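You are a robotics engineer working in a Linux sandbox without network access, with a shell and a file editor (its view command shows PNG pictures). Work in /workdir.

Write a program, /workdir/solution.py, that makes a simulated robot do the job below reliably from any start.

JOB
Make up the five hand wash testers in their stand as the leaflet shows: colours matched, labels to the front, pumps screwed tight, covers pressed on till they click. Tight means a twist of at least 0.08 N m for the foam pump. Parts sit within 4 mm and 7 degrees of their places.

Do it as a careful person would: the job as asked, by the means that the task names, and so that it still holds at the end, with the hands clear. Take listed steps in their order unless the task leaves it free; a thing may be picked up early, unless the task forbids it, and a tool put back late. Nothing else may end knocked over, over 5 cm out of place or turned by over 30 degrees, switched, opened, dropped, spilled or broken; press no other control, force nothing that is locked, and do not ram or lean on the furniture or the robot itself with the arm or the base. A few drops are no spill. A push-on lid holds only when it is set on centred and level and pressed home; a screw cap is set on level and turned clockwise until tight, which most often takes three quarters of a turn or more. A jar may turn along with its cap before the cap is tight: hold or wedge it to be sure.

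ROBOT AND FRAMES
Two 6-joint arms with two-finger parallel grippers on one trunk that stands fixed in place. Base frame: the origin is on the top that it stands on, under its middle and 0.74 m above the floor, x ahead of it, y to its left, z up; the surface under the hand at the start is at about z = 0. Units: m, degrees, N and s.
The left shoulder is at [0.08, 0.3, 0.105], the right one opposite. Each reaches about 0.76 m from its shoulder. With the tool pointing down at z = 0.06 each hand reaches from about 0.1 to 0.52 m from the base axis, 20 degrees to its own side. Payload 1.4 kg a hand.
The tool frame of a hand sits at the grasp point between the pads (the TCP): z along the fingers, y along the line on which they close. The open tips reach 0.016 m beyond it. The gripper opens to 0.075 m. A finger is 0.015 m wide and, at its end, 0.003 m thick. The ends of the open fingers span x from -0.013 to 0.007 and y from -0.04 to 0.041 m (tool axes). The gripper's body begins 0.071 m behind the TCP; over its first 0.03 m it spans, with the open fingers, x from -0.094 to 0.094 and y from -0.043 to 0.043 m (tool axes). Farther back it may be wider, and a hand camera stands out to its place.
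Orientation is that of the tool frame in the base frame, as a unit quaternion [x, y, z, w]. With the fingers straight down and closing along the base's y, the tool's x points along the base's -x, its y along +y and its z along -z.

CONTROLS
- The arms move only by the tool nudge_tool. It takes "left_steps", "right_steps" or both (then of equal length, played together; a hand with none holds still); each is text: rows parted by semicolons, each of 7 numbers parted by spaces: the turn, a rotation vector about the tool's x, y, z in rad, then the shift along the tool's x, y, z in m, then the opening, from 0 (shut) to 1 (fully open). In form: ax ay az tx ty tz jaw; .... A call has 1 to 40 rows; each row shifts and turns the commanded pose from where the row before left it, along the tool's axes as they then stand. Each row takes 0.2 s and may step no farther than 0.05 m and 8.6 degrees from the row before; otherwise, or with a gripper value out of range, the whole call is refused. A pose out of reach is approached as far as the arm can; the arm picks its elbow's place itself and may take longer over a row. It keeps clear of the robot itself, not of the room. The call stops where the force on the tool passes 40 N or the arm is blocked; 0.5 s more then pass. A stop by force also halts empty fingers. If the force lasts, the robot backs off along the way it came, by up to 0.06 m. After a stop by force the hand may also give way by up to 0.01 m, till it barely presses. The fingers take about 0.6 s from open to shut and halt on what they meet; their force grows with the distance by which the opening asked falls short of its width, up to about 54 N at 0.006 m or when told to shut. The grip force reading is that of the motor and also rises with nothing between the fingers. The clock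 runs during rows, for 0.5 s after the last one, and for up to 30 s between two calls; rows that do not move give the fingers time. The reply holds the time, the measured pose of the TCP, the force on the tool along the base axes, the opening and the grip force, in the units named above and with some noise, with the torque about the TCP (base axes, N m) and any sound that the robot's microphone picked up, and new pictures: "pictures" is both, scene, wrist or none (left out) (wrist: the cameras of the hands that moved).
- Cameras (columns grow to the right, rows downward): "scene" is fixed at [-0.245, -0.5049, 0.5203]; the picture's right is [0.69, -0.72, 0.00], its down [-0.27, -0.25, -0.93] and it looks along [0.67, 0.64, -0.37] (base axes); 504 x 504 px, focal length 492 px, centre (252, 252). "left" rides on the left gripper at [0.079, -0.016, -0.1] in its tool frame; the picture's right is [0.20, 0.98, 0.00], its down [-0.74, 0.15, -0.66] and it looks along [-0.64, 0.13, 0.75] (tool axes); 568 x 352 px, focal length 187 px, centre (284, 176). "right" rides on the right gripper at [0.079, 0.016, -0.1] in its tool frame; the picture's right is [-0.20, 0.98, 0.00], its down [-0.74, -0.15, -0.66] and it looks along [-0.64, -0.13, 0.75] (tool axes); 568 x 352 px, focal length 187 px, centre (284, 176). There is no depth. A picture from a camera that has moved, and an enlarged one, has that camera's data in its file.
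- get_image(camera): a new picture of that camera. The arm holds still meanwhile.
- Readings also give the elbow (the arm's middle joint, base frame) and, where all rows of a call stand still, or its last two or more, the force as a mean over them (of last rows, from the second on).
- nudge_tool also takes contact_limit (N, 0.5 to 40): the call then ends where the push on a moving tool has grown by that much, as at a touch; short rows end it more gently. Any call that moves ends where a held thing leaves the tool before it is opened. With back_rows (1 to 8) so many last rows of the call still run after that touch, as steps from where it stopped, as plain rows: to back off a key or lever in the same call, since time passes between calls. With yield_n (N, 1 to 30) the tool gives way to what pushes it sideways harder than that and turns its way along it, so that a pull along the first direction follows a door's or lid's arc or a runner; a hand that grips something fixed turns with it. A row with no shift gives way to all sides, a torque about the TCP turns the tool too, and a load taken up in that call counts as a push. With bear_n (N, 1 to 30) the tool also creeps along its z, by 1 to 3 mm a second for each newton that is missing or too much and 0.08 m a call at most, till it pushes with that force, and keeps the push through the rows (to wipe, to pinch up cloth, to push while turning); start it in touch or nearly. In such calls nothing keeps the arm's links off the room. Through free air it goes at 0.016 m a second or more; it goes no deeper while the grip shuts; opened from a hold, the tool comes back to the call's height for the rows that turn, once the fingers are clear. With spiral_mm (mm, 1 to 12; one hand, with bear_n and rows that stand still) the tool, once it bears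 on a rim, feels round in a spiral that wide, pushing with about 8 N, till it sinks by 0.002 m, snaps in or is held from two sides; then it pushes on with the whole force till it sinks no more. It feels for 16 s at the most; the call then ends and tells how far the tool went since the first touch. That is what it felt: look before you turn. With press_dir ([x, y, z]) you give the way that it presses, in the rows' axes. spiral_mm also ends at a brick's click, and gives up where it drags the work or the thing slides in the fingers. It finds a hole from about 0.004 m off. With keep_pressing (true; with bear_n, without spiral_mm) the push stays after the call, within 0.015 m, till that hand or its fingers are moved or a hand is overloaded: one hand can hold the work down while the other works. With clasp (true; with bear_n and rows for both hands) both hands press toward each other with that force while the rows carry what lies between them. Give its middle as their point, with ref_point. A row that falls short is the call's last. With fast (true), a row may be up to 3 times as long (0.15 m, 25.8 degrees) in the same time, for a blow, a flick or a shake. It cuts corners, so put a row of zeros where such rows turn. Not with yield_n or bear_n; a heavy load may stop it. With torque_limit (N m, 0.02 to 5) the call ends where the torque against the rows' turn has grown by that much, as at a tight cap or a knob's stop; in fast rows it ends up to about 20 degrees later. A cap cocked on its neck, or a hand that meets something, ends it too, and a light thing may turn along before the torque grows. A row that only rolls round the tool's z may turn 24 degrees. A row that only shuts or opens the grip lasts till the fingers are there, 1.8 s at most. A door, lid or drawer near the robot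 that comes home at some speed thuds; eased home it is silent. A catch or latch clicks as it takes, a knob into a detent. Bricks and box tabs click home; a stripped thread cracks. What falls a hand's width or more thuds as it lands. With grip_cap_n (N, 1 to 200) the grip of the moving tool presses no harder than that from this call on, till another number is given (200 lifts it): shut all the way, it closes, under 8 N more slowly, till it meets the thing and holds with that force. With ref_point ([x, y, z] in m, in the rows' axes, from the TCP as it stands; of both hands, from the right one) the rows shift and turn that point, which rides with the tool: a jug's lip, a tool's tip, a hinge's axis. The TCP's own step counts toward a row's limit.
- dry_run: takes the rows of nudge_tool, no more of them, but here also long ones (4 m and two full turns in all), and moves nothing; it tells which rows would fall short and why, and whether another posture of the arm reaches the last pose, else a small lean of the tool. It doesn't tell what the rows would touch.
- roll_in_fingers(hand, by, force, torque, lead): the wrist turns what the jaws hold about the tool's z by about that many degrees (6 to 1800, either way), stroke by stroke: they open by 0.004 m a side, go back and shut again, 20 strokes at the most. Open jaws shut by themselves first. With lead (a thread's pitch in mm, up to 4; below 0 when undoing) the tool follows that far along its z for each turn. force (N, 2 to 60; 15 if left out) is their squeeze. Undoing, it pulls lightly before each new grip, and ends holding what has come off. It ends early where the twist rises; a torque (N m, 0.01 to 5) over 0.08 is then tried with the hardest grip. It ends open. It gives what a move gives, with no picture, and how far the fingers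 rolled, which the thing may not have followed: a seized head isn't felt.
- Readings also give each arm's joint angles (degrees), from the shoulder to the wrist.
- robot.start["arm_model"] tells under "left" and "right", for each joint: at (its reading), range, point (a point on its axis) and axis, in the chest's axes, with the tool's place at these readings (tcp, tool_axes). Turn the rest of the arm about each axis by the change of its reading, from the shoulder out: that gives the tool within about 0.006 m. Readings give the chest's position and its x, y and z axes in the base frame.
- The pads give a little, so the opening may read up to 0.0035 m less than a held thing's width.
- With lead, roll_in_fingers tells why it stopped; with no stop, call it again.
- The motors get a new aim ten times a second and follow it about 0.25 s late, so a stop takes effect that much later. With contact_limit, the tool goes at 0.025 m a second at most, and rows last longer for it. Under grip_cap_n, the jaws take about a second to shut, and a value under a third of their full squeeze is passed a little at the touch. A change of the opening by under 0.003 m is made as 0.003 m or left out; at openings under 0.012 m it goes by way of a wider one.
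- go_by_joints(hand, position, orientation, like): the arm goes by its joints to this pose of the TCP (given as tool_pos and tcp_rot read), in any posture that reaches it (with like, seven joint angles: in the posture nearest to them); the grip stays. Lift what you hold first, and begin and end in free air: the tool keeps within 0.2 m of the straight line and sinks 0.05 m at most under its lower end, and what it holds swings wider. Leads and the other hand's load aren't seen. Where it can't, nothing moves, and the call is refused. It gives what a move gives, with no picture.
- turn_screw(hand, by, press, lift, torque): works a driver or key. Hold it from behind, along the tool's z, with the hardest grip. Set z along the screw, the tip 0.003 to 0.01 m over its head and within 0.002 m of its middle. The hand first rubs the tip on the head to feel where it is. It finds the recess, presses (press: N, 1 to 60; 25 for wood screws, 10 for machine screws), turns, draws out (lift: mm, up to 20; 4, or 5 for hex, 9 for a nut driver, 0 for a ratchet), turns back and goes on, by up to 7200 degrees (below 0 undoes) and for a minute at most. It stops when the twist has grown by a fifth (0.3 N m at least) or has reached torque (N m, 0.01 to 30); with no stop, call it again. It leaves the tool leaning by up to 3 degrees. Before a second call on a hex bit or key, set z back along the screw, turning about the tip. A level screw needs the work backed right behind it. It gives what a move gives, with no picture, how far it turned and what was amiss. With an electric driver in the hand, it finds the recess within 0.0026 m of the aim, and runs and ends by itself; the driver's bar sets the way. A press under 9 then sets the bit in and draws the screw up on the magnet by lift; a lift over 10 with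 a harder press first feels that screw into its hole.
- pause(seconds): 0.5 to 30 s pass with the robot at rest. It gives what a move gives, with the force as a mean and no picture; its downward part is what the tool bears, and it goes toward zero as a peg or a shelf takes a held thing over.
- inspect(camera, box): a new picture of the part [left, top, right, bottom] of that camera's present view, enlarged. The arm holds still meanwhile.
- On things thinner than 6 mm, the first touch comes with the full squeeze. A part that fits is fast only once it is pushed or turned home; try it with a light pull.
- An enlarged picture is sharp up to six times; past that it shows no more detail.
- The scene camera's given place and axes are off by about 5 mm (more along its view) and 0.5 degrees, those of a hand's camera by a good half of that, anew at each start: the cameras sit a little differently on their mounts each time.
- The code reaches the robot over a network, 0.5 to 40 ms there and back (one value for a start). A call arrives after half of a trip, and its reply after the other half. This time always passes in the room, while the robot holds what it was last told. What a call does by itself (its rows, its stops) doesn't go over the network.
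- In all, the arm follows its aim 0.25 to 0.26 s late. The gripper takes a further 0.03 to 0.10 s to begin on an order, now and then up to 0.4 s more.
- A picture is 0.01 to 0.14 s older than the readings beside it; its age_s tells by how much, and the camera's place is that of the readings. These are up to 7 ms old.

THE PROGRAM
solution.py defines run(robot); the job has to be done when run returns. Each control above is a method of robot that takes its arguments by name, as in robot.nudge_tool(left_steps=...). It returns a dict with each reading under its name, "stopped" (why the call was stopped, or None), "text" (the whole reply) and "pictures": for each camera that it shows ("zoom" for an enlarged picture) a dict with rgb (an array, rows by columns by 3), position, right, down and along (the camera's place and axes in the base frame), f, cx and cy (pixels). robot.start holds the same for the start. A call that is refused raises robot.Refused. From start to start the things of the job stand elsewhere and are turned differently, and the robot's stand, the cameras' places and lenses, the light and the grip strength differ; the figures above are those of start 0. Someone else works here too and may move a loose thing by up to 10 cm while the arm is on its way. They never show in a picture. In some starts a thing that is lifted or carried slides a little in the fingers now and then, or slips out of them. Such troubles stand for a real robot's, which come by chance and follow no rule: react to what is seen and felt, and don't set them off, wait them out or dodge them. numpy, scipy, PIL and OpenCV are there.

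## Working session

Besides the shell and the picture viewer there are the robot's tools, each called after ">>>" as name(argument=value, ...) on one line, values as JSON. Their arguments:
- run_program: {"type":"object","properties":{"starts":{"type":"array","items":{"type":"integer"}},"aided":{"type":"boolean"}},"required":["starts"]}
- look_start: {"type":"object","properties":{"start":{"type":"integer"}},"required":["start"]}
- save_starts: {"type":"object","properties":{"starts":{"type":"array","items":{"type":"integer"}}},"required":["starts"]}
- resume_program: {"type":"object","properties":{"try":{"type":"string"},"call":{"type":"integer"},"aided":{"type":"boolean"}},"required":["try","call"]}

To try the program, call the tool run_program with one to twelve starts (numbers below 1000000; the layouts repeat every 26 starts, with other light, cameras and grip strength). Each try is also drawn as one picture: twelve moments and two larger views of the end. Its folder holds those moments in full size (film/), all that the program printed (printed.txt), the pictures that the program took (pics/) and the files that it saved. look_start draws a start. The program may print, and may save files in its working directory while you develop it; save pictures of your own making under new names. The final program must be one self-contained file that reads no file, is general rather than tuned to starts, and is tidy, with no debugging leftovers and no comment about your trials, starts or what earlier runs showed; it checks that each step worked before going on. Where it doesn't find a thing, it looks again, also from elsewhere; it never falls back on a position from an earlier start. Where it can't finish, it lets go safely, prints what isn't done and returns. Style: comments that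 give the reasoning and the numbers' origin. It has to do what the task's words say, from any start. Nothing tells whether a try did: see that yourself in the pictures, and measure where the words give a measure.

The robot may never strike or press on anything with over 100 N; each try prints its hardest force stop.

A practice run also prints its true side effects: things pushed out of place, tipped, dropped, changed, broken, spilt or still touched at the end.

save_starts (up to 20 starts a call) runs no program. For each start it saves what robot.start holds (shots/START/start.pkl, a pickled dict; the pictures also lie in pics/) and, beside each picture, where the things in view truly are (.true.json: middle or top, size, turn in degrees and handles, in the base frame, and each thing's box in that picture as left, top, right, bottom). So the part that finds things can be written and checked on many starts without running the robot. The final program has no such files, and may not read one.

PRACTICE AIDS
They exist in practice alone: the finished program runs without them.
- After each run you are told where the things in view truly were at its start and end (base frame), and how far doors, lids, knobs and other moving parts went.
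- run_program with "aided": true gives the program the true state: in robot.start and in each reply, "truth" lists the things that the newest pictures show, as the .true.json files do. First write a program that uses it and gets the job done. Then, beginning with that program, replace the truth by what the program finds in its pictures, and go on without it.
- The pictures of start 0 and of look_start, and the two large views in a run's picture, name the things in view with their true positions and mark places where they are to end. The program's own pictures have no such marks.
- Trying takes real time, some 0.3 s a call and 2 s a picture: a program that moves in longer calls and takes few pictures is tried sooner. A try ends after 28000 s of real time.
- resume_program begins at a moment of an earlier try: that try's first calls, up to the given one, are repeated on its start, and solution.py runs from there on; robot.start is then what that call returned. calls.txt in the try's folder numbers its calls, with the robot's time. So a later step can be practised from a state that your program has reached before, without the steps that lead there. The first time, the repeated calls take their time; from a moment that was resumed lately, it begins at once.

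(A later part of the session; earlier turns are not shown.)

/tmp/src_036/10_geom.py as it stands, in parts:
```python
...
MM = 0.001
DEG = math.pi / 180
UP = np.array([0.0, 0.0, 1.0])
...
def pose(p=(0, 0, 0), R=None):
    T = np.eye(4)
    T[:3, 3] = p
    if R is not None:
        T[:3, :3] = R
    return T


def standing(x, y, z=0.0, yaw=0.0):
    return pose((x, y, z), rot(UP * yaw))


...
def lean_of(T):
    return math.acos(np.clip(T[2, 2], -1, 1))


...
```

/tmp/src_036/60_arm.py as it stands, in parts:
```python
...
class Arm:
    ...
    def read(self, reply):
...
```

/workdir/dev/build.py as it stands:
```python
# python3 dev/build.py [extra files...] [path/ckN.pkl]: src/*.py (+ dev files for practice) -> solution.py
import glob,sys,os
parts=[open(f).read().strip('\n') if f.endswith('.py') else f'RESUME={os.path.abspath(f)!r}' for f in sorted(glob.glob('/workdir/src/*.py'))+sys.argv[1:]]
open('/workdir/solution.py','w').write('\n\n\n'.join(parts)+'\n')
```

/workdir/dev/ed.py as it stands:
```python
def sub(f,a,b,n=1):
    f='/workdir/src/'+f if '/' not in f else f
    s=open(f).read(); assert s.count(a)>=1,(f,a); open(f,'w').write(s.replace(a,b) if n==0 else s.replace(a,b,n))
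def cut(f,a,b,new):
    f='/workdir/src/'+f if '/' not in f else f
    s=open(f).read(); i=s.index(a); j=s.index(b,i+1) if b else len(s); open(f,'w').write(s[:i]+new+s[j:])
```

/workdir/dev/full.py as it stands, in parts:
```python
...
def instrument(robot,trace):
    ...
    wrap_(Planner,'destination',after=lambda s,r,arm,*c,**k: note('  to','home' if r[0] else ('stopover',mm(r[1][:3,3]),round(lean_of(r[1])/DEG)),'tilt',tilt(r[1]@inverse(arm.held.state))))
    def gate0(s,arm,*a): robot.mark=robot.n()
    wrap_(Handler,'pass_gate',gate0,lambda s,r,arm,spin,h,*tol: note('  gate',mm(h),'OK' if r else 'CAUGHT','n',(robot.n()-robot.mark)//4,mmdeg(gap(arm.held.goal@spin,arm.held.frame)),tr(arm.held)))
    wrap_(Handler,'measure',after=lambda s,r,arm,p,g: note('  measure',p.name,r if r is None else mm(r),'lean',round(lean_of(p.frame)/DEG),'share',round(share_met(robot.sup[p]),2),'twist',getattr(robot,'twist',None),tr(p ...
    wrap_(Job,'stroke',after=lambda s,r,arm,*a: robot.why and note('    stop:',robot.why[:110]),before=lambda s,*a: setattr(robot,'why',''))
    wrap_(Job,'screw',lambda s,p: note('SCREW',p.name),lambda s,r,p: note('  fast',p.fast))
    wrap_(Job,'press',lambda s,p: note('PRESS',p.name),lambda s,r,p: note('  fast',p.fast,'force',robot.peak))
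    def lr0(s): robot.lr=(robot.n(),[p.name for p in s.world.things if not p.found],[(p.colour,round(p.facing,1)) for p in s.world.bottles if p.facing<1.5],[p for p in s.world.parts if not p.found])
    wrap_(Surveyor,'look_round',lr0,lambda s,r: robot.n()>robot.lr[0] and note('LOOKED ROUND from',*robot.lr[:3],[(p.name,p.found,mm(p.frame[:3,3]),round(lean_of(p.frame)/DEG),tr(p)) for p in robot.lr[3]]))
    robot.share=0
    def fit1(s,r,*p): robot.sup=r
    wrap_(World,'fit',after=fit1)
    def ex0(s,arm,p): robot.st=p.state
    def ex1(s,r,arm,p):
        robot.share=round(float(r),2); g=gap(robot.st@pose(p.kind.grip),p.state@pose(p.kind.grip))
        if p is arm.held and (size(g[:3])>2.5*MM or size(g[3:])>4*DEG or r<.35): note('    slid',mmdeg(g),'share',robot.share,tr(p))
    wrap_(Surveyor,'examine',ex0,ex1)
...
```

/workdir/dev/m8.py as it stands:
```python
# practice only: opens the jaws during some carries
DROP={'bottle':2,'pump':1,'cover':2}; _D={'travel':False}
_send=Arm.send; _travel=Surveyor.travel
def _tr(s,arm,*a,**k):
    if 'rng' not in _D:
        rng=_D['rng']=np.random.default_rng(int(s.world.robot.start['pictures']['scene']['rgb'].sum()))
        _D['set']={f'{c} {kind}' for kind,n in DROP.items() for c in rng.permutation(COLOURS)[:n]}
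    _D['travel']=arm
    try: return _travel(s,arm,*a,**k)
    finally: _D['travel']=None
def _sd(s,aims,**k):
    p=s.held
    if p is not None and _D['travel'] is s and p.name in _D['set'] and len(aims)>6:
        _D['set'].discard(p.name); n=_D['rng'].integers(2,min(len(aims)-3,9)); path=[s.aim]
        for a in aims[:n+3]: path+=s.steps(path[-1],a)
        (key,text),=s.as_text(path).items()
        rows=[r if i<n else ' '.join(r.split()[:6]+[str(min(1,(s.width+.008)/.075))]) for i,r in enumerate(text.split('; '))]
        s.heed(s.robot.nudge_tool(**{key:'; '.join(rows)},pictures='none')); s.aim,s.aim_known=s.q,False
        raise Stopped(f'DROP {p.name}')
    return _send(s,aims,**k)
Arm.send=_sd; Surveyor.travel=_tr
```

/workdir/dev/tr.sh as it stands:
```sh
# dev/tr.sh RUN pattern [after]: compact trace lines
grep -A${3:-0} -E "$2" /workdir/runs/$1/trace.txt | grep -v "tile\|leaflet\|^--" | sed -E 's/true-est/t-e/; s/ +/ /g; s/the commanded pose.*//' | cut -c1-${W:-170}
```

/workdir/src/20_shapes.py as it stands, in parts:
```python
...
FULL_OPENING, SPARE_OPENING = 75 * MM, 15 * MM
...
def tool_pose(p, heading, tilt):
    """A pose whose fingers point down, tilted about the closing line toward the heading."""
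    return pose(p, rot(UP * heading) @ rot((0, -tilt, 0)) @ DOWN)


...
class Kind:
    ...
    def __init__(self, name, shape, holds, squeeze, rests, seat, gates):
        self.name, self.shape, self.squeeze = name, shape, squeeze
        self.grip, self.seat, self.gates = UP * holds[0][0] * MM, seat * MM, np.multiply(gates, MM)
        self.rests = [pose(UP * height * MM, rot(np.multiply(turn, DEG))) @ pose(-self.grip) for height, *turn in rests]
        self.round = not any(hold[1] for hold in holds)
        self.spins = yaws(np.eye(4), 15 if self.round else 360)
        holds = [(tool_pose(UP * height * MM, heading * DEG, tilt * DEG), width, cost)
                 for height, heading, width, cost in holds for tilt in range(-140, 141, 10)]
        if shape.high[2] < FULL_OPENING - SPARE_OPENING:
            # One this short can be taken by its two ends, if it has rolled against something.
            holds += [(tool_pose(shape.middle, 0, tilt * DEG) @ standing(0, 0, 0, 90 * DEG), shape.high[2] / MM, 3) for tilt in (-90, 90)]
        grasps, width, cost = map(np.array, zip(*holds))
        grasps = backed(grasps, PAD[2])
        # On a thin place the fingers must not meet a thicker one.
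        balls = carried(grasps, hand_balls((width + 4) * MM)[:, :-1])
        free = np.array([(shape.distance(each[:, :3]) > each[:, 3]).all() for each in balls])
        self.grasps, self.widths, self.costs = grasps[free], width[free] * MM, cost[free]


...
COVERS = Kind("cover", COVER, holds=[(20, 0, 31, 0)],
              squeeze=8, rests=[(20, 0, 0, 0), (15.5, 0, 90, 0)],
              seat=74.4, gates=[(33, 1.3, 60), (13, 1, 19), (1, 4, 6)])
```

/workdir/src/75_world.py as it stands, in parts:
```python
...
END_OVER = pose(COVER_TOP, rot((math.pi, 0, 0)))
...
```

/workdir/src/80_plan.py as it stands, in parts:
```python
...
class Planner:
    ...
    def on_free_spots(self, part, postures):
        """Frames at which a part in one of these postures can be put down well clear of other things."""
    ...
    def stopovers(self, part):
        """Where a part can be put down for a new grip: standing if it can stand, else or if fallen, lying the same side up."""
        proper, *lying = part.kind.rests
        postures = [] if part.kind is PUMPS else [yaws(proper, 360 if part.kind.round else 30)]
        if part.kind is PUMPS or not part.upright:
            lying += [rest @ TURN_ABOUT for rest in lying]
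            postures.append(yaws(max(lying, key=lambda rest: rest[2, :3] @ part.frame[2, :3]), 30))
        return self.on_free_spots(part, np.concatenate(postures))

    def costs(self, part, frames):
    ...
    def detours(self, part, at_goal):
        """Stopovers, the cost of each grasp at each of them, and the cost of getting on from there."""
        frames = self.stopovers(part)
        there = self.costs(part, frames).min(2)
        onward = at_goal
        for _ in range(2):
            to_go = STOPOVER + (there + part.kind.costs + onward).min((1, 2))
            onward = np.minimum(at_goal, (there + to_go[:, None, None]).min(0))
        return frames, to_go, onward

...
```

```bash
cd /workdir && W=210 bash dev/tr.sh 038_start120 "." | grep -v "shift\|measure\|gate\|stop:" | sed -E 's/LOOKED ROUND from/LR/' | head -50
```

```text
 42s c31 SURVEY [] wall 447.4 cpu 36
 42s c31 TAKE yellow bottle left cost 0.1 w 46 tilt 10 lean 0 facing 15.0 [449.4, 334.4, -0.1] t-e [-1.5, -1.2, 0.8] z0.044 yaw-100.0 tilt0
 87s c50 held 45.5 share 0.63 -0.4 0.0 -1.0 / 0.0 0.2 -0.3 t-e [-0.9, -0.9, -0.4] z0.059 yaw-101.0 tilt0
 87s c50 to home tilt 10
 92s c55 !! send DROP yellow bottle
 97s c57 TRUE NEW tester bottle [390.0, 272.0, 16.0] 156.0 90
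 97s c57 TRUE NEW tester bottle [486.0, 227.0, 44.0] -179.0 0
 97s c57 TRUE NEW pump cover [448.0, 164.0, 17.0] 66.0 0
 97s c57 TRUE NEW pump cover [440.0, 200.0, 17.0] -65.0 0
 97s c57 MOVED pink cover False 0.0 0.0 0.0 / 0.0 0.0 0.0 [9. 0.] t-e [25.8, 11.0, 0.1] z0.017 yaw-65.0 tilt0
 97s c58 MOVED orange bottle False 0.0 0.0 0.0 / 0.0 0.0 0.0 [19. 0.] t-e [40.8, -25.0, 0.3] z0.044 yaw-179.0 tilt0
 97s c58 MOVED yellow cover False 0.0 0.0 0.0 / 0.0 0.0 0.0 [17. 0.] t-e [79.9, -23.2, -0.2] z0.017 yaw-65.0 tilt0
 190s c114 LR 56 ['yellow bottle'] [] [('yellow bottle', True, [371.8, 233.8, 16.0], 90, 't-e [0.6, -1.3, 0.0] z0.016 yaw156.0 tilt90')]
 190s c114 TAKE yellow bottle left cost 12.4 w 46 tilt 0 lean 90 facing 21.8 [371.8, 233.8, 16.0] t-e [0.6, -1.3, 0.0] z0.016 yaw156.0 tilt90
 210s c133 held 45.5 share 0.6 -0.0 0.2 -0.2 / 0.1 -0.1 0.1 t-e [-0.2, -1.2, 0.5] z0.034 yaw156.0 tilt90
 210s c133 to ('stopover', [340.0, 7.0, 16.0], 90) tilt 0
 230s c147 TAKE yellow bottle right cost 8.0 w 46 tilt 40 lean 90 facing 30.2 [340.3, 8.2, 15.8] t-e [-0.4, 1.2, 0.2] z0.016 yaw-31.0 tilt90
 251s c168 held 45.5 share 0.66 -0.7 0.1 -0.4 / -1.1 0.1 0.8 t-e [0.5, 0.8, 0.4] z0.032 yaw-30.0 tilt90
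 251s c168 to ('stopover', [320.0, -128.0, 0.0], 0) tilt 50
 269s c181 TAKE yellow bottle left cost 1.3 w 32 tilt 10 lean 0 facing 38.5 [320.3, -127.6, 0.2] t-e [-1.4, 0.7, 0.6] z0.044 yaw-179.0 tilt0
 291s c196 held 31.7 share 0.46 -1.3 -0.5 -0.1 / 1.0 -0.3 0.5 t-e [-2.5, 0.1, -0.5] z0.061 yaw-179.0 tilt0
 291s c196 to home tilt 10
 309s c217 TAKE yellow pump right cost 3.8 w 33 tilt 31 lean 1 facing 0.0 [437.7, -228.3, 14.3] t-e [-1.4, 0.1, -0.1] z0.065 yaw-48.0 tilt0
 329s c235 held 32.2 share 0.82 -1.2 -0.0 -0.1 / -0.1 1.0 -0.4 t-e [-1.2, 1.4, 0.5] z0.139 yaw-48.0 tilt0
 329s c235 to home tilt 31
 336s c240 !! send DROP yellow pump
 339s c242 TRUE NEW foam pump [296.0, -97.0, 22.0] 167.0 106
 364s c258 LR 241 ['yellow pump'] [] [('yellow pump', True, [310.1, -144.0, 35.0], 105, 't-e [-0.0, 0.1, 0.3] z0.022 yaw167.0 tilt106')]
 364s c258 TAKE yellow pump right cost 10.1 w 33 tilt 5 lean 105 facing 0.0 [310.1, -144.0, 35.0] t-e [-0.0, 0.1, 0.3] z0.022 yaw167.0 tilt106
 390s c279 held 32.0 share 0.67 -0.3 -0.1 -0.2 / -0.1 0.9 0.2 t-e [0.1, 0.6, -0.0] z0.04 yaw168.0 tilt106
 390s c279 to ('stopover', [320.0, -61.2, 36.0], 106) tilt 3
 409s c294 TAKE yellow pump right cost 5.6 w 33 tilt 36 lean 106 facing 0.0 [317.9, -63.9, 37.0] t-e [-0.3, 0.5, -0.5] z0.022 yaw-36.0 tilt106
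 426s c310 held 32.2 share 0.7 1.0 0.1 0.9 / 0.1 -0.1 0.5 t-e [-0.8, 1.2, 0.3] z0.042 yaw-32.0 tilt106
 426s c310 to home tilt 69
 465s c339 to home tilt 70
 477s c350 slid 0.2 -0.4 -0.6 / -0.3 -4.2 1.1 share 0.33 t-e [-0.8, -2.3, -1.2] z0.155 yaw-97.0 tilt1
 506s c381 SCREW yellow pump
 622s c441 fast True
 622s c441 TAKE yellow cover left cost 3.8 w 31 tilt 0 lean 0 facing 1.9 [441.1, 200.3, -0.2] t-e [-1.2, -0.2, 0.1] z0.017 yaw-65.0 tilt0
 632s c453 RELOCATE yellow cover 0.47 False
 640s c460 held 29.9 share 0.52 1.0 0.9 -1.1 / -0.3 0.1 0.7 t-e [-2.1, -0.4, 0.2] z0.032 yaw-64.0 tilt0
 640s c460 to home tilt 0
 646s c465 !! send DROP yellow cover
 650s c467 TRUE NEW pump cover [464.0, 148.0, 17.0] 67.0 0
 650s c467 TRUE NEW pump cover [445.0, 222.0, 17.0] 141.0 180
 650s c469 FLIP yellow cover -0.26 t-e [-1.9, -0.9, -0.0] z0.017 yaw141.0 tilt180
 650s c469 LR 466 ['yellow cover'] [] [('yellow cover', True, [446.9, 222.9, 34.1], 180, 't-e [-1.9, -0.9, -0.0] z0.017 yaw141.0 tilt180')]
 650s c469 !! advance no hand can bring the yellow cover to its place
 650s c472 FLIP yellow cover -0.26 t-e [-1.9, -0.8, 0.0] z0.017 yaw141.0 tilt180
 650s c472 LR 469 ['yellow cover'] [] [('yellow cover', True, [446.9, 222.8, 34.1], 180, 't-e [-1.9, -0.8, 0.0] z0.017 yaw141.0 tilt180')]
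```

```bash
cd /workdir && python3 - <<'EOF'
exec(open('dev/ed.py').read())
cut('20_shapes.py','''        holds = [(tool_pose(UP * height''','''        grasps, width, cost''','''        # A short thing can also come to stand on its head, and be taken by its two ends where it has rolled against something.
        short = shape.high[2] < FULL_OPENING - SPARE_OPENING
        holds = [(tool_pose(UP * height * MM, heading * DEG, tilt * DEG), width, cost)
                 for height, heading, width, cost in holds for tilt in range(-170, 181, 10) if short or abs(tilt) <= 140]
        holds += [(tool_pose(shape.middle, 0, tilt * DEG) @ standing(0, 0, 0, 90 * DEG), shape.high[2] / MM, 3)
                  for tilt in (-90, 90) if short]
''')
sub('80_plan.py','''        return self.on_free_spots(part, np.concatenate(postures))
''','''        if part.kind is COVERS and lean_of(part.frame) > 135 * DEG:
            postures.append([END_OVER])
        return self.on_free_spots(part, np.concatenate(postures))
''')
sub('80_plan.py','''"""Where a part can be put down for a new grip: standing if it can stand, else or if fallen, lying the same side up."""''','''"""Where a part can be put down for a new grip: standing, if it can stand, or with the same side up as it has fallen."""''')
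sub('80_plan.py','''        for _ in range(2):
            to_go''','''        for _ in range(3):
            to_go''')
EOF
timeout 550 python3 dev/t40.py u 1 30 > /tmp/c_a.txt 2>&1; for f in a; do echo $f $(grep -c OK /tmp/c_$f.txt) $(grep -c FAIL /tmp/c_$f.txt); grep -n FAIL /tmp/c_$f.txt | cut -c1-130; done; head -8 /tmp/c_a.txt
```

```text
a 30 0
9 OK 7s [272 191] neck -140 near stand 30 cl14.0 > cr4.3 home t50
24 OK 7s [361  39] neck 54 near stand 25 cl13.8 > cl3.9 home t70
11 OK 5s [444 143] neck -69 near stand 30 cl13.0 > cr3.0 home t60
6 OK 11s [213 308] neck -48 near stand 30 cl25.4 > cr19.8 > cr10.0 > cr5.2 home t60
8 OK 4s [415 200] neck -17 near stand 30 cr16.6 > cl3.4 home t50
14 OK 8s [313 255] neck -25 near green cover 8 cl21.9 > cl16.5 > cl8.0 > cl3.3 home t50
24 OK 5s [219 240] neck -1 near stand 17 cl15.1 > cl4.6 home t60
19 OK 4s [399 -32] neck 25 near rack 14 cr13.2 > cr3.3 home t70
```

```bash
cd /workdir && python3 dev/build.py dev/log.py dev/full.py dev/m8.py && python3 -c "import solution" && rm -rf /tmp/src_039 && cp -r src /tmp/src_039
```

```text
(no output)
```

>>> run_program(starts=[121,123,124,125,126,127,128,129], aided=true)

```text
start 121: the program ran to its end; ended at 2003 s after 1536 calls; force stops 0; side effects: none; picture: runs/039_start121/film.png
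truly, at the start (base frame, m): tester stand middle [0.226, 0.069, 0.017], turned -89.0 degrees; tester bottle middle [0.414, 0.138, 0.044], turned 115.0 degrees; tester bottle middle [0.217, 0.373, 0.044], turned 110.0 degrees; tester bottle middle [0.323, 0.097, 0.044], turned 145.0 degrees; tester bottle middle [0.392, 0.323, 0.044], turned -170.0 degrees; tester bottle middle [0.399, 0.262, 0.044], turned -83.0 degrees; foam pump middle [0.363, -0.099, 0.065], turned -93.0 degrees; pump cover middle [0.245, 0.302, 0.017], turned 76.0 degrees; foam pump middle [0.355, -0.249, 0.065], turned -43.0 degrees; pump cover middle [0.324, 0.172, 0.017], turned 86.0 degrees; foam pump middle [0.366, -0.049, 0.065], turned 7.0 degrees; pump cover middle [0.323, 0.27, 0.017], turned 95.0 degrees; foam pump middle [0.361, -0.149, 0.065], turned 57.0 degrees; pump cover middle [0.36, 0.028, 0.017], turned 116.0 degrees; foam pump middle [0.358, -0.199, 0.065], turned 107.0 degrees; pump cover middle [0.351, 0.389, 0.017], turned 89.0 degrees
truly, at the end (base frame, m): tester stand middle [0.226, 0.069, 0.017], turned -89.0 degrees; tester bottle middle [0.225, 0.221, 0.052], turned -87.0 degrees; tester bottle middle [0.225, 0.145, 0.052], turned -90.0 degrees; tester bottle middle [0.226, 0.07, 0.052], turned -89.0 degrees; tester bottle middle [0.228, -0.007, 0.052], turned -90.0 degrees; tester bottle middle [0.229, -0.083, 0.052], turned -89.0 degrees; foam pump middle [0.225, 0.221, 0.075], turned -82.0 degrees; pump cover middle [0.225, 0.221, 0.116], turned -54.0 degrees; foam pump middle [0.225, 0.145, 0.075], turned -126.0 degrees; pump cover middle [0.399, -0.005, 0.016], turned -24.0 degrees; foam pump middle [0.226, 0.07, 0.075], turned 18.0 degrees; pump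 cover middle [0.226, 0.07, 0.116], turned 140.0 degrees; foam pump middle [0.228, -0.007, 0.075], turned 73.0 degrees; pump cover middle [0.367, 0.0, 0.017], turned 144.0 degrees; foam pump middle [0.229, -0.083, 0.075], turned 78.0 degrees; pump cover middle [0.229, -0.083, 0.116], turned -58.0 degrees
DROP blue bottle
the orange bottle is not as it was
DROP orange bottle
the left arm would come too near the robot itself
the left arm was held up
the pink bottle is not as it was
the right arm stopped: stopped in row 8 (right hand): the held thing left the tool; the commanded pose is now the measured one
DROP green pump
DROP yellow cover
the green cover is not as it was
something is in the left hand's way
the left arm was held up
no hand can bring the yellow cover to its place
no hand can bring the yellow cover to its place
no hand can bring the yellow cover to its place
no hand can bring the yellow cover to its place
no hand can bring the yellow cover to its place
no hand can bring the yellow cover to its place
no hand can bring the blue cover to its place
no hand can bring the blue cover to its place
no hand can bring the blue cover to its place
no hand can bring the blue cover to its place
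no hand can bring the yellow cover to its place
no hand can bring the yellow cover to its place
no hand can bring the blue cover to its place
no hand can bring the blue cover to its place
Not done: yellow cover, blue cover
cpu 343 wall 2686

start 123: the program ran to its end; ended at 4147 s after 2749 calls; force stops 0; side effects: none; picture: runs/039_start123/film.png
truly, at the start (base frame, m): tester stand middle [0.29, 0.117, 0.017], turned -90.0 degrees; tester bottle middle [0.197, 0.078, 0.044], turned -124.0 degrees; tester bottle middle [0.245, 0.353, 0.044], turned -80.0 degrees; tester bottle middle [0.466, 0.112, 0.044], turned 135.0 degrees; tester bottle middle [0.335, 0.42, 0.044], turned 180.0 degrees; tester bottle middle [0.566, 0.344, 0.044], turned 48.0 degrees; foam pump middle [0.468, -0.073, 0.065], turned -90.0 degrees; pump cover middle [0.411, 0.214, 0.017], turned 88.0 degrees; foam pump middle [0.445, -0.277, 0.02], turned -87.0 degrees; pump cover middle [0.385, 0.155, 0.017], turned 96.0 degrees; foam pump middle [0.468, -0.023, 0.065], turned 10.0 degrees; pump cover middle [0.415, 0.279, 0.017], turned -178.0 degrees; foam pump middle [0.468, -0.123, 0.065], turned 60.0 degrees; pump cover middle [0.42, 0.049, 0.017], turned 75.0 degrees; foam pump middle [0.469, -0.173, 0.065], turned 110.0 degrees; pump cover middle [0.393, 0.38, 0.017], turned 26.0 degrees
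truly, at the end (base frame, m): tester stand middle [0.273, -0.045, 0.017], turned -135.0 degrees; tester bottle middle [0.38, 0.063, 0.052], turned -135.0 degrees; tester bottle middle [0.326, 0.008, 0.052], turned -135.0 degrees; tester bottle middle [0.32, 0.074, 0.023], turned 45.0 degrees; tester bottle middle [0.249, 0.403, 0.023], turned 8.0 degrees; tester bottle middle [0.166, -0.153, 0.052], turned -135.0 degrees; foam pump middle [0.38, 0.063, 0.075], turned -17.0 degrees; pump cover middle [0.38, 0.063, 0.116], turned 152.0 degrees; foam pump middle [0.326, 0.008, 0.075], turned -92.0 degrees; pump cover middle [0.326, 0.008, 0.116], turned 173.0 degrees; foam pump middle [0.323, -0.177, 0.022], turned -86.0 degrees; pump cover middle [0.489, 0.37, 0.017], turned 178.0 degrees; foam pump middle [0.469, -0.122, 0.065], turned 60.0 degrees; pump cover middle [0.429, 0.04, 0.017], turned 74.0 degrees; foam pump middle [0.166, -0.153, 0.075], turned -177.0 degrees; pump cover middle [0.166, -0.153, 0.116], turned 165.0 degrees
eft arm was held up
the left arm was held up
the left arm stopped: stopped in row 4 (left hand): the held thing left the tool; the commanded pose is now the measured one
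the blue bottle has slipped out
no hand can bring the blue bottle to its place
no hand can bring the blue bottle to its place
no hand can bring the blue bottle to its place
something is in the right hand's way
something is in the right hand's way
something is in the right hand's way
the right arm stopped: stopped in row 5 (right hand): the held thing left the tool; the commanded pose is now the measured one
something is in the right hand's way
something is in the right hand's way
the right arm was held up
the right arm was held up
the right arm was held up
the right arm was held up
the right arm was held up
the right arm was held up
the right arm was held up
the right arm was held up
the right arm was held up
the right arm was held up
the right arm was held up
the right arm was held up
the right arm was held up
the right arm was held up
the green pump is not in its place
the green pump is not as it was
the green pump is not as it was
something is in the left hand's way
the green pump is not as it was
the left arm stopped: stopped in row 9 (left hand): the arm was blocked; the commanded pose is now the measured one
DROP orange cover
no hand can bring the blue bottle to its place
no hand can bring the blue bottle to its place
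the green pump is not as it was
the left arm was held up
the green pump is not as it was
something is in the right hand's way
DROP yellow pump
the stand has been moved
the yellow pump is not as it was
the right arm stopped: stopped in row 4 (right hand): the held thing left the tool; the commanded pose is now the measured one
the green pump is not as it was
the green pump is not as it was
the green pump is not as it was
the green pump is not as it was
no hand can bring the blue bottle to its place
no hand can bring the blue bottle to its place
the left arm stopped: stopped in row 10 (left hand): the arm was blocked (forearm on something outside); the commanded pose is now the measured one
the green pump is not as it was
the green pump is not in its place
the left arm stopped: stopped in row 2 (left hand): the arm was blocked; the commanded pose is now the measured one
the left arm stopped: stopped in row 2 (left hand): the arm was blocked; the commanded pose is now the measured one
Not done: blue bottle, green cover, blue cover, green pump, blue pump
cpu 1432 wall 5089

start 124: the program ran to its end; ended at 1976 s after 1527 calls; force stops 0; side effects: none; picture: runs/039_start124/film.png
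truly, at the start (base frame, m): tester stand middle [0.297, 0.045, 0.017], turned -92.0 degrees; tester bottle middle [0.498, 0.226, 0.044], turned 36.0 degrees; tester bottle middle [0.523, 0.325, 0.044], turned -30.0 degrees; tester bottle middle [0.29, 0.33, 0.044], turned -29.0 degrees; tester bottle middle [0.516, 0.12, 0.044], turned 32.0 degrees; tester bottle middle [0.354, 0.407, 0.044], turned 178.0 degrees; foam pump middle [0.5, -0.055, 0.065], turned -90.0 degrees; pump cover middle [0.414, 0.213, 0.017], turned 83.0 degrees; foam pump middle [0.473, -0.257, 0.022], turned -152.0 degrees; pump cover middle [0.383, 0.158, 0.017], turned 113.0 degrees; foam pump middle [0.5, -0.005, 0.065], turned 10.0 degrees; pump cover middle [0.375, 0.303, 0.017], turned 76.0 degrees; foam pump middle [0.5, -0.105, 0.065], turned 60.0 degrees; pump cover middle [0.409, 0.1, 0.017], turned 99.0 degrees; foam pump middle [0.5, -0.155, 0.065], turned 110.0 degrees; pump cover middle [0.458, 0.371, 0.017], turned 80.0 degrees
truly, at the end (base frame, m): tester stand middle [0.297, 0.045, 0.017], turned -92.0 degrees; tester bottle middle [0.303, 0.196, 0.052], turned -93.0 degrees; tester bottle middle [0.3, 0.121, 0.052], turned -92.0 degrees; tester bottle middle [0.296, 0.046, 0.052], turned -92.0 degrees; tester bottle middle [0.295, -0.031, 0.052], turned -92.0 degrees; tester bottle middle [0.292, -0.107, 0.052], turned -92.0 degrees; foam pump middle [0.303, 0.196, 0.075], turned -9.0 degrees; pump cover middle [0.303, 0.196, 0.116], turned 100.0 degrees; foam pump middle [0.3, 0.121, 0.075], turned 121.0 degrees; pump cover middle [0.3, 0.121, 0.116], turned -27.0 degrees; foam pump middle [0.296, 0.046, 0.075], turned -5.0 degrees; pump cover middle [0.296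, 0.046, 0.116], turned -18.0 degrees; foam pump middle [0.295, -0.031, 0.075], turned 73.0 degrees; pump cover middle [0.295, -0.031, 0.116], turned -101.0 degrees; foam pump middle [0.292, -0.107, 0.075], turned 142.0 degrees; pump cover middle [0.292, -0.107, 0.116], turned 129.0 degrees
DROP yellow bottle
DROP blue bottle
the yellow bottle is not as it was
the yellow bottle is not as it was
DROP pink pump
DROP green cover
the right arm was held up
DROP orange cover
the rack has been moved
the left arm stopped: stopped in row 9 (left hand): the arm was blocked (forearm on something outside); the commanded pose is now the measured one
something is in the right hand's way
All five testers are made up.
cpu 338 wall 2650

start 125: the program ran to its end; ended at 2270 s after 1793 calls; force stops 0; side effects: none; picture: runs/039_start125/film.png
truly, at the start (base frame, m): tester stand middle [0.258, 0.066, 0.017], turned -97.0 degrees; tester bottle middle [0.464, 0.366, 0.044], turned 151.0 degrees; tester bottle middle [0.468, 0.29, 0.044], turned -81.0 degrees; tester bottle middle [0.384, 0.037, 0.044], turned 20.0 degrees; tester bottle middle [0.543, 0.345, 0.044], turned -141.0 degrees; tester bottle middle [0.462, 0.069, 0.044], turned 11.0 degrees; foam pump middle [0.406, -0.091, 0.065], turned -82.0 degrees; pump cover middle [0.397, 0.221, 0.017], turned 75.0 degrees; foam pump middle [0.426, -0.239, 0.065], turned -32.0 degrees; pump cover middle [0.352, 0.155, 0.017], turned 85.0 degrees; foam pump middle [0.399, -0.041, 0.065], turned 18.0 degrees; pump cover middle [0.456, 0.192, 0.017], turned 95.0 degrees; foam pump middle [0.412, -0.14, 0.065], turned 68.0 degrees; pump cover middle [0.361, 0.101, 0.017], turned 103.0 degrees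; foam pump middle [0.419, -0.19, 0.065], turned 118.0 degrees; pump cover middle [0.299, 0.308, 0.017], turned 107.0 degrees
truly, at the end (base frame, m): tester stand middle [0.258, 0.066, 0.017], turned -97.0 degrees; tester bottle middle [0.277, 0.217, 0.052], turned -96.0 degrees; tester bottle middle [0.267, 0.141, 0.052], turned -97.0 degrees; tester bottle middle [0.258, 0.065, 0.052], turned -97.0 degrees; tester bottle middle [0.248, -0.009, 0.052], turned -96.0 degrees; tester bottle middle [0.238, -0.085, 0.052], turned -97.0 degrees; foam pump middle [0.277, 0.217, 0.075], turned -119.0 degrees; pump cover middle [0.277, 0.217, 0.116], turned 97.0 degrees; foam pump middle [0.267, 0.141, 0.075], turned -31.0 degrees; pump cover middle [0.267, 0.141, 0.116], turned 150.0 degrees; foam pump middle [0.258, 0.065, 0.075], turned -35.0 degrees; pump cover middle [0.258, 0.065, 0.116], turned -58.0 degrees; foam pump middle [0.248, -0.009, 0.075], turned 89.0 degrees; pump cover middle [0.248, -0.009, 0.116], turned 107.0 degrees; foam pump middle [0.238, -0.085, 0.075], turned 124.0 degrees; pump cover middle [0.238, -0.085, 0.116], turned -126.0 degrees
DROP yellow bottle
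the yellow bottle is not as it was
DROP blue bottle
no hand can bring the yellow bottle to its place
the left arm stopped: stopped in row 6 (left hand): the arm was blocked; the commanded pose is now the measured one
DROP green pump
the green pump is not as it was
DROP yellow cover
DROP orange cover
the fingers did not close on the blue bottle
the left arm stopped: stopped in row 10 (left hand): the arm was blocked (forearm on something outside); the commanded pose is now the measured one
the left arm stopped: stopped in row 8 (left hand): the arm was blocked (forearm on something outside); the commanded pose is now the measured one
All five testers are made up.
cpu 412 wall 3014

start 126: the program ran to its end; ended at 1463 s after 1201 calls; force stops 0; side effects: none; picture: runs/039_start126/film.png
truly, at the start (base frame, m): tester stand middle [0.202, 0.044, 0.017], turned -80.0 degrees; tester bottle middle [0.41, 0.151, 0.044], turned -102.0 degrees; tester bottle middle [0.479, 0.378, 0.044], turned -34.0 degrees; tester bottle middle [0.314, -0.019, 0.044], turned -49.0 degrees; tester bottle middle [0.4, 0.332, 0.044], turned -34.0 degrees; tester bottle middle [0.406, 0.23, 0.044], turned -135.0 degrees; foam pump middle [0.414, -0.036, 0.065], turned -88.0 degrees; pump cover middle [0.277, 0.29, 0.017], turned 117.0 degrees; foam pump middle [0.418, -0.186, 0.065], turned -38.0 degrees; pump cover middle [0.301, 0.17, 0.017], turned 93.0 degrees; foam pump middle [0.413, 0.014, 0.065], turned 12.0 degrees; pump cover middle [0.332, 0.225, 0.017], turned 107.0 degrees; foam pump middle [0.416, -0.086, 0.065], turned 62.0 degrees; pump cover middle [0.341, 0.094, 0.017], turned -140.0 degrees; foam pump middle [0.417, -0.136, 0.065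], turned 112.0 degrees; pump cover middle [0.237, 0.392, 0.017], turned 100.0 degrees
truly, at the end (base frame, m): tester stand middle [0.202, 0.044, 0.017], turned -80.0 degrees; tester bottle middle [0.175, 0.193, 0.052], turned -80.0 degrees; tester bottle middle [0.19, 0.119, 0.052], turned -80.0 degrees; tester bottle middle [0.202, 0.043, 0.052], turned -79.0 degrees; tester bottle middle [0.215, -0.031, 0.052], turned -80.0 degrees; tester bottle middle [0.228, -0.107, 0.052], turned -80.0 degrees; foam pump middle [0.175, 0.193, 0.075], turned -90.0 degrees; pump cover middle [0.175, 0.193, 0.116], turned 116.0 degrees; foam pump middle [0.19, 0.119, 0.075], turned 93.0 degrees; pump cover middle [0.19, 0.119, 0.116], turned 173.0 degrees; foam pump middle [0.352, -0.022, 0.02], turned -132.0 degrees; pump cover middle [0.333, 0.228, 0.017], turned 108.0 degrees; foam pump middle [0.215, -0.031, 0.075], turned 71.0 degrees; pump cover middle [0.215, -0.031, 0.116], turned -63.0 degrees; foam pump middle [0.228, -0.107, 0.075], turned 125.0 degrees; pump cover middle [0.228, -0.107, 0.116], turned -150.0 degrees
DROP green bottle
DROP orange bottle
no hand can bring the green bottle to its place
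no hand can bring the green bottle to its place
the green bottle is not as it was
no hand can bring the green bottle to its place
DROP orange cover
DROP green pump
no hand can bring the green pump to its place
no hand can bring the green pump to its place
no hand can bring the green pump to its place
no hand can bring the green pump to its place
no hand can bring the green pump to its place
no hand can bring the green pump to its place
Not done: green cover, green pump
cpu 279 wall 2053

start 127: the program ran to its end; ended at 630 s after 548 calls; force stops 0; side effects: none; picture: runs/039_start127/film.png
truly, at the start (base frame, m): tester stand middle [0.196, 0.062, 0.017], turned 93.0 degrees; tester bottle middle [0.334, 0.144, 0.044], turned -89.0 degrees; tester bottle middle [0.467, 0.372, 0.044], turned -158.0 degrees; tester bottle middle [0.338, 0.076, 0.044], turned -83.0 degrees; tester bottle middle [0.083, 0.095, 0.044], turned 59.0 degrees; tester bottle middle [0.357, 0.265, 0.044], turned -82.0 degrees; foam pump middle [0.321, -0.053, 0.065], turned -95.0 degrees; pump cover middle [0.229, 0.299, 0.017], turned -144.0 degrees; foam pump middle [0.307, -0.202, 0.065], turned -45.0 degrees; pump cover middle [0.285, 0.216, 0.017], turned 64.0 degrees; foam pump middle [0.326, -0.003, 0.065], turned 5.0 degrees; pump cover middle [0.295, 0.274, 0.017], turned 76.0 degrees; foam pump middle [0.317, -0.103, 0.065], turned 55.0 degrees; pump cover middle [0.279, 0.104, 0.017], turned -146.0 degrees; foam pump middle [0.312, -0.153, 0.065], turned 105.0 degrees; pump cover middle [0.37, 0.329, 0.017], turned 79.0 degrees
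truly, at the end (base frame, m): tester stand middle [0.196, 0.062, 0.017], turned 93.0 degrees; tester bottle middle [0.204, -0.089, 0.052], turned 93.0 degrees; tester bottle middle [0.29, 0.242, 0.023], turned -136.0 degrees; tester bottle middle [0.197, 0.063, 0.052], turned 93.0 degrees; tester bottle middle [0.193, 0.137, 0.052], turned 93.0 degrees; tester bottle middle [0.418, 0.31, 0.016], turned -55.0 degrees; foam pump middle [0.322, -0.053, 0.065], turned -95.0 degrees; pump cover middle [0.229, 0.299, 0.017], turned -144.0 degrees; foam pump middle [0.308, -0.203, 0.065], turned -45.0 degrees; pump cover middle [0.319, 0.363, 0.017], turned -49.0 degrees; foam pump middle [0.326, -0.003, 0.065], turned 4.0 degrees; pump cover middle [0.306, 0.409, 0.017], turned -78.0 degrees; foam pump middle [0.317, -0.103, 0.065], turned 55.0 degrees; pump cover middle [0.279, 0.104, 0.017], turned -146.0 degrees; foam pump middle [0.312, -0.153, 0.065], turned 104.0 degrees; pump cover middle [0.366, 0.405, 0.017], turned -179.0 degrees
0x7f1c1338a990>
BUG
<<run_path>.Part object at 0x7f1c1338a990>
BUG
<<run_path>.Part object at 0x7f1c1338a990>
BUG
<<run_path>.Part object at 0x7f1c1338a990>
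BUG
<<run_path>.Part object at 0x7f1c1338a990>
BUG
<<run_path>.Part object at 0x7f1c1338a990>
BUG
<<run_path>.Part object at 0x7f1c1338a990>
BUG
<<run_path>.Part object at 0x7f1c1338a990>
BUG
<<run_path>.Part object at 0x7f1c1338a990>
BUG
<<run_path>.Part object at 0x7f1c1338a990>
BUG
<<run_path>.Part object at 0x7f1c1338a990>
BUG
<<run_path>.Part object at 0x7f1c1338a990>
BUG
<<run_path>.Part object at 0x7f1c1338a990>
BUG
<<run_path>.Part object at 0x7f1c1338a990>
BUG
<<run_path>.Part object at 0x7f1c1338a990>
BUG
<<run_path>.Part object at 0x7f1c1338a990>
BUG
<<run_path>.Part object at 0x7f1c1338a990>
BUG
<<run_path>.Part object at 0x7f1c1338a990>
BUG
<<run_path>.Part object at 0x7f1c1338a990>
BUG
<<run_path>.Part object at 0x7f1c1338a990>
BUG
<<run_path>.Part object at 0x7f1c1338a990>
BUG
<<run_path>.Part object at 0x7f1c1338a990>
BUG
<<run_path>.Part object at 0x7f1c1338a990>
BUG
<<run_path>.Part object at 0x7f1c1338a990>
BUG
<<run_path>.Part object at 0x7f1c1338a990>
BUG
<<run_path>.Part object at 0x7f1c1338a990>
BUG
<<run_path>.Part object at 0x7f1c1338a990>
BUG
<<run_path>.Part object at 0x7f1c1338a990>
BUG
<<run_path>.Part object at 0x7f1c1338a990>
BUG
<<run_path>.Part object at 0x7f1c1338a990>
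BUG
<<run_path>.Part object at 0x7f1c1338a990>
BUG
<<run_path>.Part object at 0x7f1c1338a990>
BUG
<<run_path>.Part object at 0x7f1c1338a990>
BUG
<<run_path>.Part object at 0x7f1c1338a990>
BUG
<<run_path>.Part object at 0x7f1c1338a990>
BUG
<<run_path>.Part object at 0x7f1c1338a990>
BUG
<<run_path>.Part object at 0x7f1c1338a990>
BUG
<<run_path>.Part object at 0x7f1c1338a990>
BUG
<<run_path>.Part object at 0x7f1c1338a990>
BUG
<<run_path>.Part object at 0x7f1c1338a990>
BUG
<<run_path>.Part object at 0x7f1c1338a990>
BUG
<<run_path>.Part object at 0x7f1c1338a990>
BUG
<<run_path>.Part object at 0x7f1c1338a990>
BUG
<<run_path>.Part object at 0x7f1c1338a990>
BUG
<<run_path>.Part object at 0x7f1c1338a990>
BUG
<<run_path>.Part object at 0x7f1c1338a990>
BUG
<<run_path>.Part object at 0x7f1c1338a990>
BUG
<<run_path>.Part object at 0x7f1c1338a990>
BUG
<<run_path>.Part object at 0x7f1c1338a990>
BUG
<<run_path>.Part object at 0x7f1c1338a990>
Not done: yellow bottle, orange bottle, pink cover, yellow cover, green cover, blue cover, orange cover, pink pump, yellow pump, green pump, blue pump, orange pump
cpu 122 wall 894

start 128: the program ran to its end; ended at 2026 s after 1665 calls; force stops 0; side effects: none; picture: runs/039_start128/film.png
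truly, at the start (base frame, m): tester stand middle [0.285, 0.07, 0.017], turned -90.0 degrees; tester bottle middle [0.155, 0.072, 0.044], turned 131.0 degrees; tester bottle middle [0.532, 0.332, 0.044], turned -71.0 degrees; tester bottle middle [0.365, -0.146, 0.044], turned -52.0 degrees; tester bottle middle [0.449, 0.272, 0.044], turned -166.0 degrees; tester bottle middle [0.487, 0.202, 0.044], turned -103.0 degrees; foam pump middle [0.455, -0.028, 0.065], turned -89.0 degrees; pump cover middle [0.362, 0.234, 0.017], turned 124.0 degrees; foam pump middle [0.458, -0.225, 0.022], turned 143.0 degrees; pump cover middle [0.353, 0.046, 0.017], turned 89.0 degrees; foam pump middle [0.454, 0.022, 0.065], turned 11.0 degrees; pump cover middle [0.327, 0.317, 0.017], turned 99.0 degrees; foam pump middle [0.456, -0.078, 0.065], turned 61.0 degrees; pump cover middle [0.409, 0.094, 0.017], turned 77.0 degrees; foam pump middle [0.457, -0.128, 0.065], turned 111.0 degrees; pump cover middle [0.31, 0.379, 0.017], turned 90.0 degrees
truly, at the end (base frame, m): tester stand middle [0.285, 0.07, 0.017], turned -90.0 degrees; tester bottle middle [0.285, 0.222, 0.052], turned -90.0 degrees; tester bottle middle [0.286, 0.147, 0.052], turned -90.0 degrees; tester bottle middle [0.285, 0.069, 0.052], turned -90.0 degrees; tester bottle middle [0.286, -0.006, 0.052], turned -90.0 degrees; tester bottle middle [0.286, -0.083, 0.052], turned -90.0 degrees; foam pump middle [0.285, 0.222, 0.075], turned -120.0 degrees; pump cover middle [0.285, 0.222, 0.116], turned -178.0 degrees; foam pump middle [0.286, 0.147, 0.075], turned -173.0 degrees; pump cover middle [0.286, 0.147, 0.116], turned 135.0 degrees; foam pump middle [0.285, 0.069, 0.075], turned -93.0 degrees;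 pump cover middle [0.285, 0.069, 0.116], turned -6.0 degrees; foam pump middle [0.286, -0.006, 0.075], turned -13.0 degrees; pump cover middle [0.286, -0.006, 0.116], turned 152.0 degrees; foam pump middle [0.286, -0.083, 0.075], turned 57.0 degrees; pump cover middle [0.286, -0.083, 0.116], turned 30.0 degrees
DROP green bottle
DROP orange bottle
the orange bottle is not as it was
something is in the left hand's way
the fingers did not close on the orange bottle
DROP yellow pump
something is in the right hand's way
the left arm stopped: stopped in row 6 (left hand): the arm was blocked (forearm on something outside); the commanded pose is now the measured one
DROP yellow cover
DROP green cover
the left arm stopped: stopped in row 13 (left hand): the arm was blocked; the commanded pose is now the measured one
the left arm stopped: stopped in row 9 (left hand): the arm was blocked; the commanded pose is now the measured one
All five testers are made up.
cpu 333 wall 2748

start 129: the program ran to its end; ended at 2001 s after 1654 calls; force stops 0; side effects: none; picture: runs/039_start129/film.png
truly, at the start (base frame, m): tester stand middle [0.285, 0.12, 0.017], turned -90.0 degrees; tester bottle middle [0.371, 0.084, 0.044], turned 49.0 degrees; tester bottle middle [0.441, 0.349, 0.044], turned 23.0 degrees; tester bottle middle [0.137, 0.155, 0.044], turned -72.0 degrees; tester bottle middle [0.63, 0.381, 0.044], turned 29.0 degrees; tester bottle middle [0.186, 0.316, 0.044], turned 26.0 degrees; foam pump middle [0.456, 0.016, 0.065], turned -90.0 degrees; pump cover middle [0.438, 0.277, 0.017], turned 66.0 degrees; foam pump middle [0.455, -0.134, 0.065], turned -40.0 degrees; pump cover middle [0.448, 0.153, 0.017], turned -122.0 degrees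; foam pump middle [0.456, 0.066, 0.065], turned 10.0 degrees; pump cover middle [0.354, 0.323, 0.017], turned 101.0 degrees; foam pump middle [0.455, -0.034, 0.065], turned 60.0 degrees; pump cover middle [0.384, 0.2, 0.017], turned 66.0 degrees; foam pump middle [0.455, -0.084, 0.065], turned 110.0 degrees; pump cover middle [0.462, 0.416, 0.017], turned 19.0 degrees
truly, at the end (base frame, m): tester stand middle [0.285, 0.12, 0.017], turned -90.0 degrees; tester bottle middle [0.286, 0.272, 0.052], turned -90.0 degrees; tester bottle middle [0.286, 0.196, 0.052], turned -90.0 degrees; tester bottle middle [0.285, 0.119, 0.052], turned -90.0 degrees; tester bottle middle [0.284, 0.044, 0.052], turned -90.0 degrees; tester bottle middle [0.286, -0.031, 0.052], turned -90.0 degrees; foam pump middle [0.286, 0.272, 0.075], turned -75.0 degrees; pump cover middle [0.286, 0.272, 0.116], turned 33.0 degrees; foam pump middle [0.286, 0.196, 0.075], turned -78.0 degrees; pump cover middle [0.286, 0.196, 0.116], turned 85.0 degrees; foam pump middle [0.285, 0.119, 0.075], turned -70.0 degrees; pump cover middle [0.285, 0.119, 0.116], turned -16.0 degrees; foam pump middle [0.284, 0.044, 0.075], turned 65.0 degrees; pump cover middle [0.284, 0.044, 0.116], turned 173.0 degrees; foam pump middle [0.286, -0.031, 0.075], turned 141.0 degrees; pump cover middle [0.286, -0.031, 0.116], turned -39.0 degrees
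DROP yellow bottle
DROP pink bottle
DROP yellow pump
DROP green cover
DROP yellow cover
All five testers are made up.
cpu 360 wall 2703
```

```bash
cd /workdir; grep -m1 -A12 "BUG" runs/039_start127/trace.txt | cut -c1-170; grep -B6 -m1 "BUG" runs/039_start127/trace.txt | cut -c1-170
```

```text
  340s c286 !!BUG examine Traceback (most recent call last):
  File "solution.py", line 2354, in g
    try: r=f(s,*a,**k)
           ~^^^^^^^^^^
  File "solution.py", line 1889, in examine
    share = self.fit_in_hand(arm, pictures) if part is arm.held else share_met(self.world.fit(*pictures)[part])
            ~~~~~~~~~~~~~~~~^^^^^^^^^^^^^^^
  File "solution.py", line 1908, in fit_in_hand
    best = max(best, (discount * share_met(self.world.fit(*pictures)[part]), belief.save()), key=FIRST)
                                           ~~~~~~~~~~~~~~~~~~~~~~~~~^^^^^^
KeyError: <<run_path>.Part object at 0x7f1c1338a990>

  343s c290 !!BUG examine Traceback (most recent call last):
  290s c242    shift right [281.6, -31.8, 268.9]
  303s c259   held 45.6 share 0.68 0.8 -0.2 -0.5 / 0.0 0.5 0.2 true-est [-1.4, -2.6, 0.1] z0.035 yaw-136.0 tilt90
  303s c259   to ('stopover', [344.0, 90.0, 16.0], 90) tilt 0
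  308s c261    shift right [180.3, -28.7, 269.5]
  321s c273 TAKE yellow bottle left cost 10.7 w 22 tilt 40 lean 90 facing 14.6 [342.8, 89.4, 15.7] true-est [-0.6, -2.7, 0.2] z0.016 yaw1.0 tilt90
  335s c282   MOVED yellow bottle False 0.0 0.0 0.0 / 0.0 0.0 0.0 [35.  3.] true-est [-0.2, -2.6, 0.3] z0.016 yaw1.0 tilt90
  340s c286 !!BUG examine Traceback (most recent call last):
```

```bash
cd /workdir && for r in 124 125 128 121; do echo == $r; grep -v "shift\|measure\|  stop:\|gate" runs/039_start$r/trace.txt | grep -B1 -E "blocked|held up|hand's way|too near" | grep -v "^--" | sed -E 's/true-est/t-e/; s/ +/ /g; s/the commanded pose.*//; s/ facing [0-9.]+//; s/the (left|right) arm stopped: stopped in//' | cut -c1-140; done
```

```text
== 124
 1698s c1249 TAKE blue cover right cost 0.9 w 31 tilt 9 lean 1 [358.9, 82.0, 0.2] t-e [-1.0, -2.1, -0.3] z0.017 yaw109.0 tilt0
 1708s c1257 !! follow the right arm was held up
 1879s c1437 TAKE blue cover right cost 3.4 w 31 tilt 9 lean 1 [358.9, 81.9, 0.3] t-e [-1.1, -2.0, -0.4] z0.017 yaw109.0 tilt0
 1893s c1450 !! take something is in the right hand's way
== 125
== 128
 388s c309 RELOCATE orange bottle 0.21 False
 393s c313 !! take something is in the left hand's way
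 575s c499 TAKE yellow pump right cost 11.7 w 33 tilt 39 lean 106 [421.0, -281.0, 35.9] t-e [0.4, -0.6, 0.0] z0.022 yaw-160.0 tilt106
 596s c513 !! take something is in the right hand's way
== 121
 318s c227 to ('stopover', [140.0, 94.0, 0.0], 0) tilt 51
 327s c231 !! advance the left arm would come too near the robot itself
 373s c274 to ('stopover', [344.0, 268.0, 0.0], 0) tilt 39
 386s c280 !! follow the left arm was held up
 1459s c1097 TAKE green cover left cost 0.4 w 31 tilt 10 lean 0 [300.2, 281.9, 0.0] t-e [0.8, 1.0, -0.1] z0.017 yaw106.0 tilt0
 1475s c1113 !! take something is in the left hand's way
 1477s c1114 TAKE green cover left cost 0.4 w 31 tilt 10 lean 0 [300.1, 282.1, 0.0] t-e [0.8, 0.8, -0.1] z0.017 yaw106.0 tilt0
 1484s c1120 !! follow the left arm was held up
```

```bash
cd /workdir && cat > dev/ev.sh <<'EOF'
# dev/ev.sh RUN pattern [before]: events with context, compact
grep -v "   shift\|  measure \|  stop:\|  gate\|TRUE NEW" /workdir/runs/$1/trace.txt | grep -B${3:-1} -E "$2" | grep -v "^--" | sed -E 's/true-est/t-e/; s/ +/ /g; s/the commanded pose.*//; s/ facing [0-9.]+//; s/the (left|right) arm stopped: stopped in//; s/LOOKED ROUND from/LR/' | cut -c1-${W:-140}
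EOF
for r in 124 125 128; do echo == $r; bash dev/ev.sh 039_start$r blocked; done; cat dev/t38.py
```

```text
== 124
 1790s c1352 PRESS green cover
 1794s c1354 !! send  row 9 (left hand): the arm was blocked (forearm on something outside); 
== 125
 514s c438 to home tilt 10
 516s c440 !! send  row 6 (left hand): the arm was blocked; 
 1950s c1546 to ('stopover', [248.0, -224.0, 0.0], 0) tilt 41
 1955s c1548 !! send  row 10 (left hand): the arm was blocked (forearm on something outside); 
 2239s c1768 PRESS blue cover
 2242s c1770 !! send  row 8 (left hand): the arm was blocked (forearm on something outside); 
== 128
 1005s c796 to home tilt 20
 1008s c798 !! send  row 6 (left hand): the arm was blocked (forearm on something outside); 
 1802s c1434 PRESS blue cover
 1806s c1436 !! send  row 13 (left hand): the arm was blocked; 
 1938s c1575 PRESS green cover
 1941s c1577 !! send  row 9 (left hand): the arm was blocked; 
exec(open('/workdir/dev/rp.py').read())
class R: pass
ims=[]
for i in map(int,sys.argv[1:]):
    R.start=pickle.load(open(f'/workdir/shots/{i}/start.pkl','rb')); J=Job(R); p=J.world.develop(R.start['pictures']['scene']); im=draw(p,[],[],1)
    for a in J.arms:
        B=a.balls(a.q[None],.075)[0]; B=B[B[:,3]>.03]; px,d=p.project(B[:,:3])
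        for u,z,r in zip(px,d,B[:,3]):
            if z>.05: cv2.circle(im,tuple(u.round().astype(int)),int(r*p.f/z),(0,255,255),1); cv2.circle(im,tuple(u.round().astype(int)),2,(0,0,255),-1)
    ims.append(im)
tile(ims,len(ims))
```

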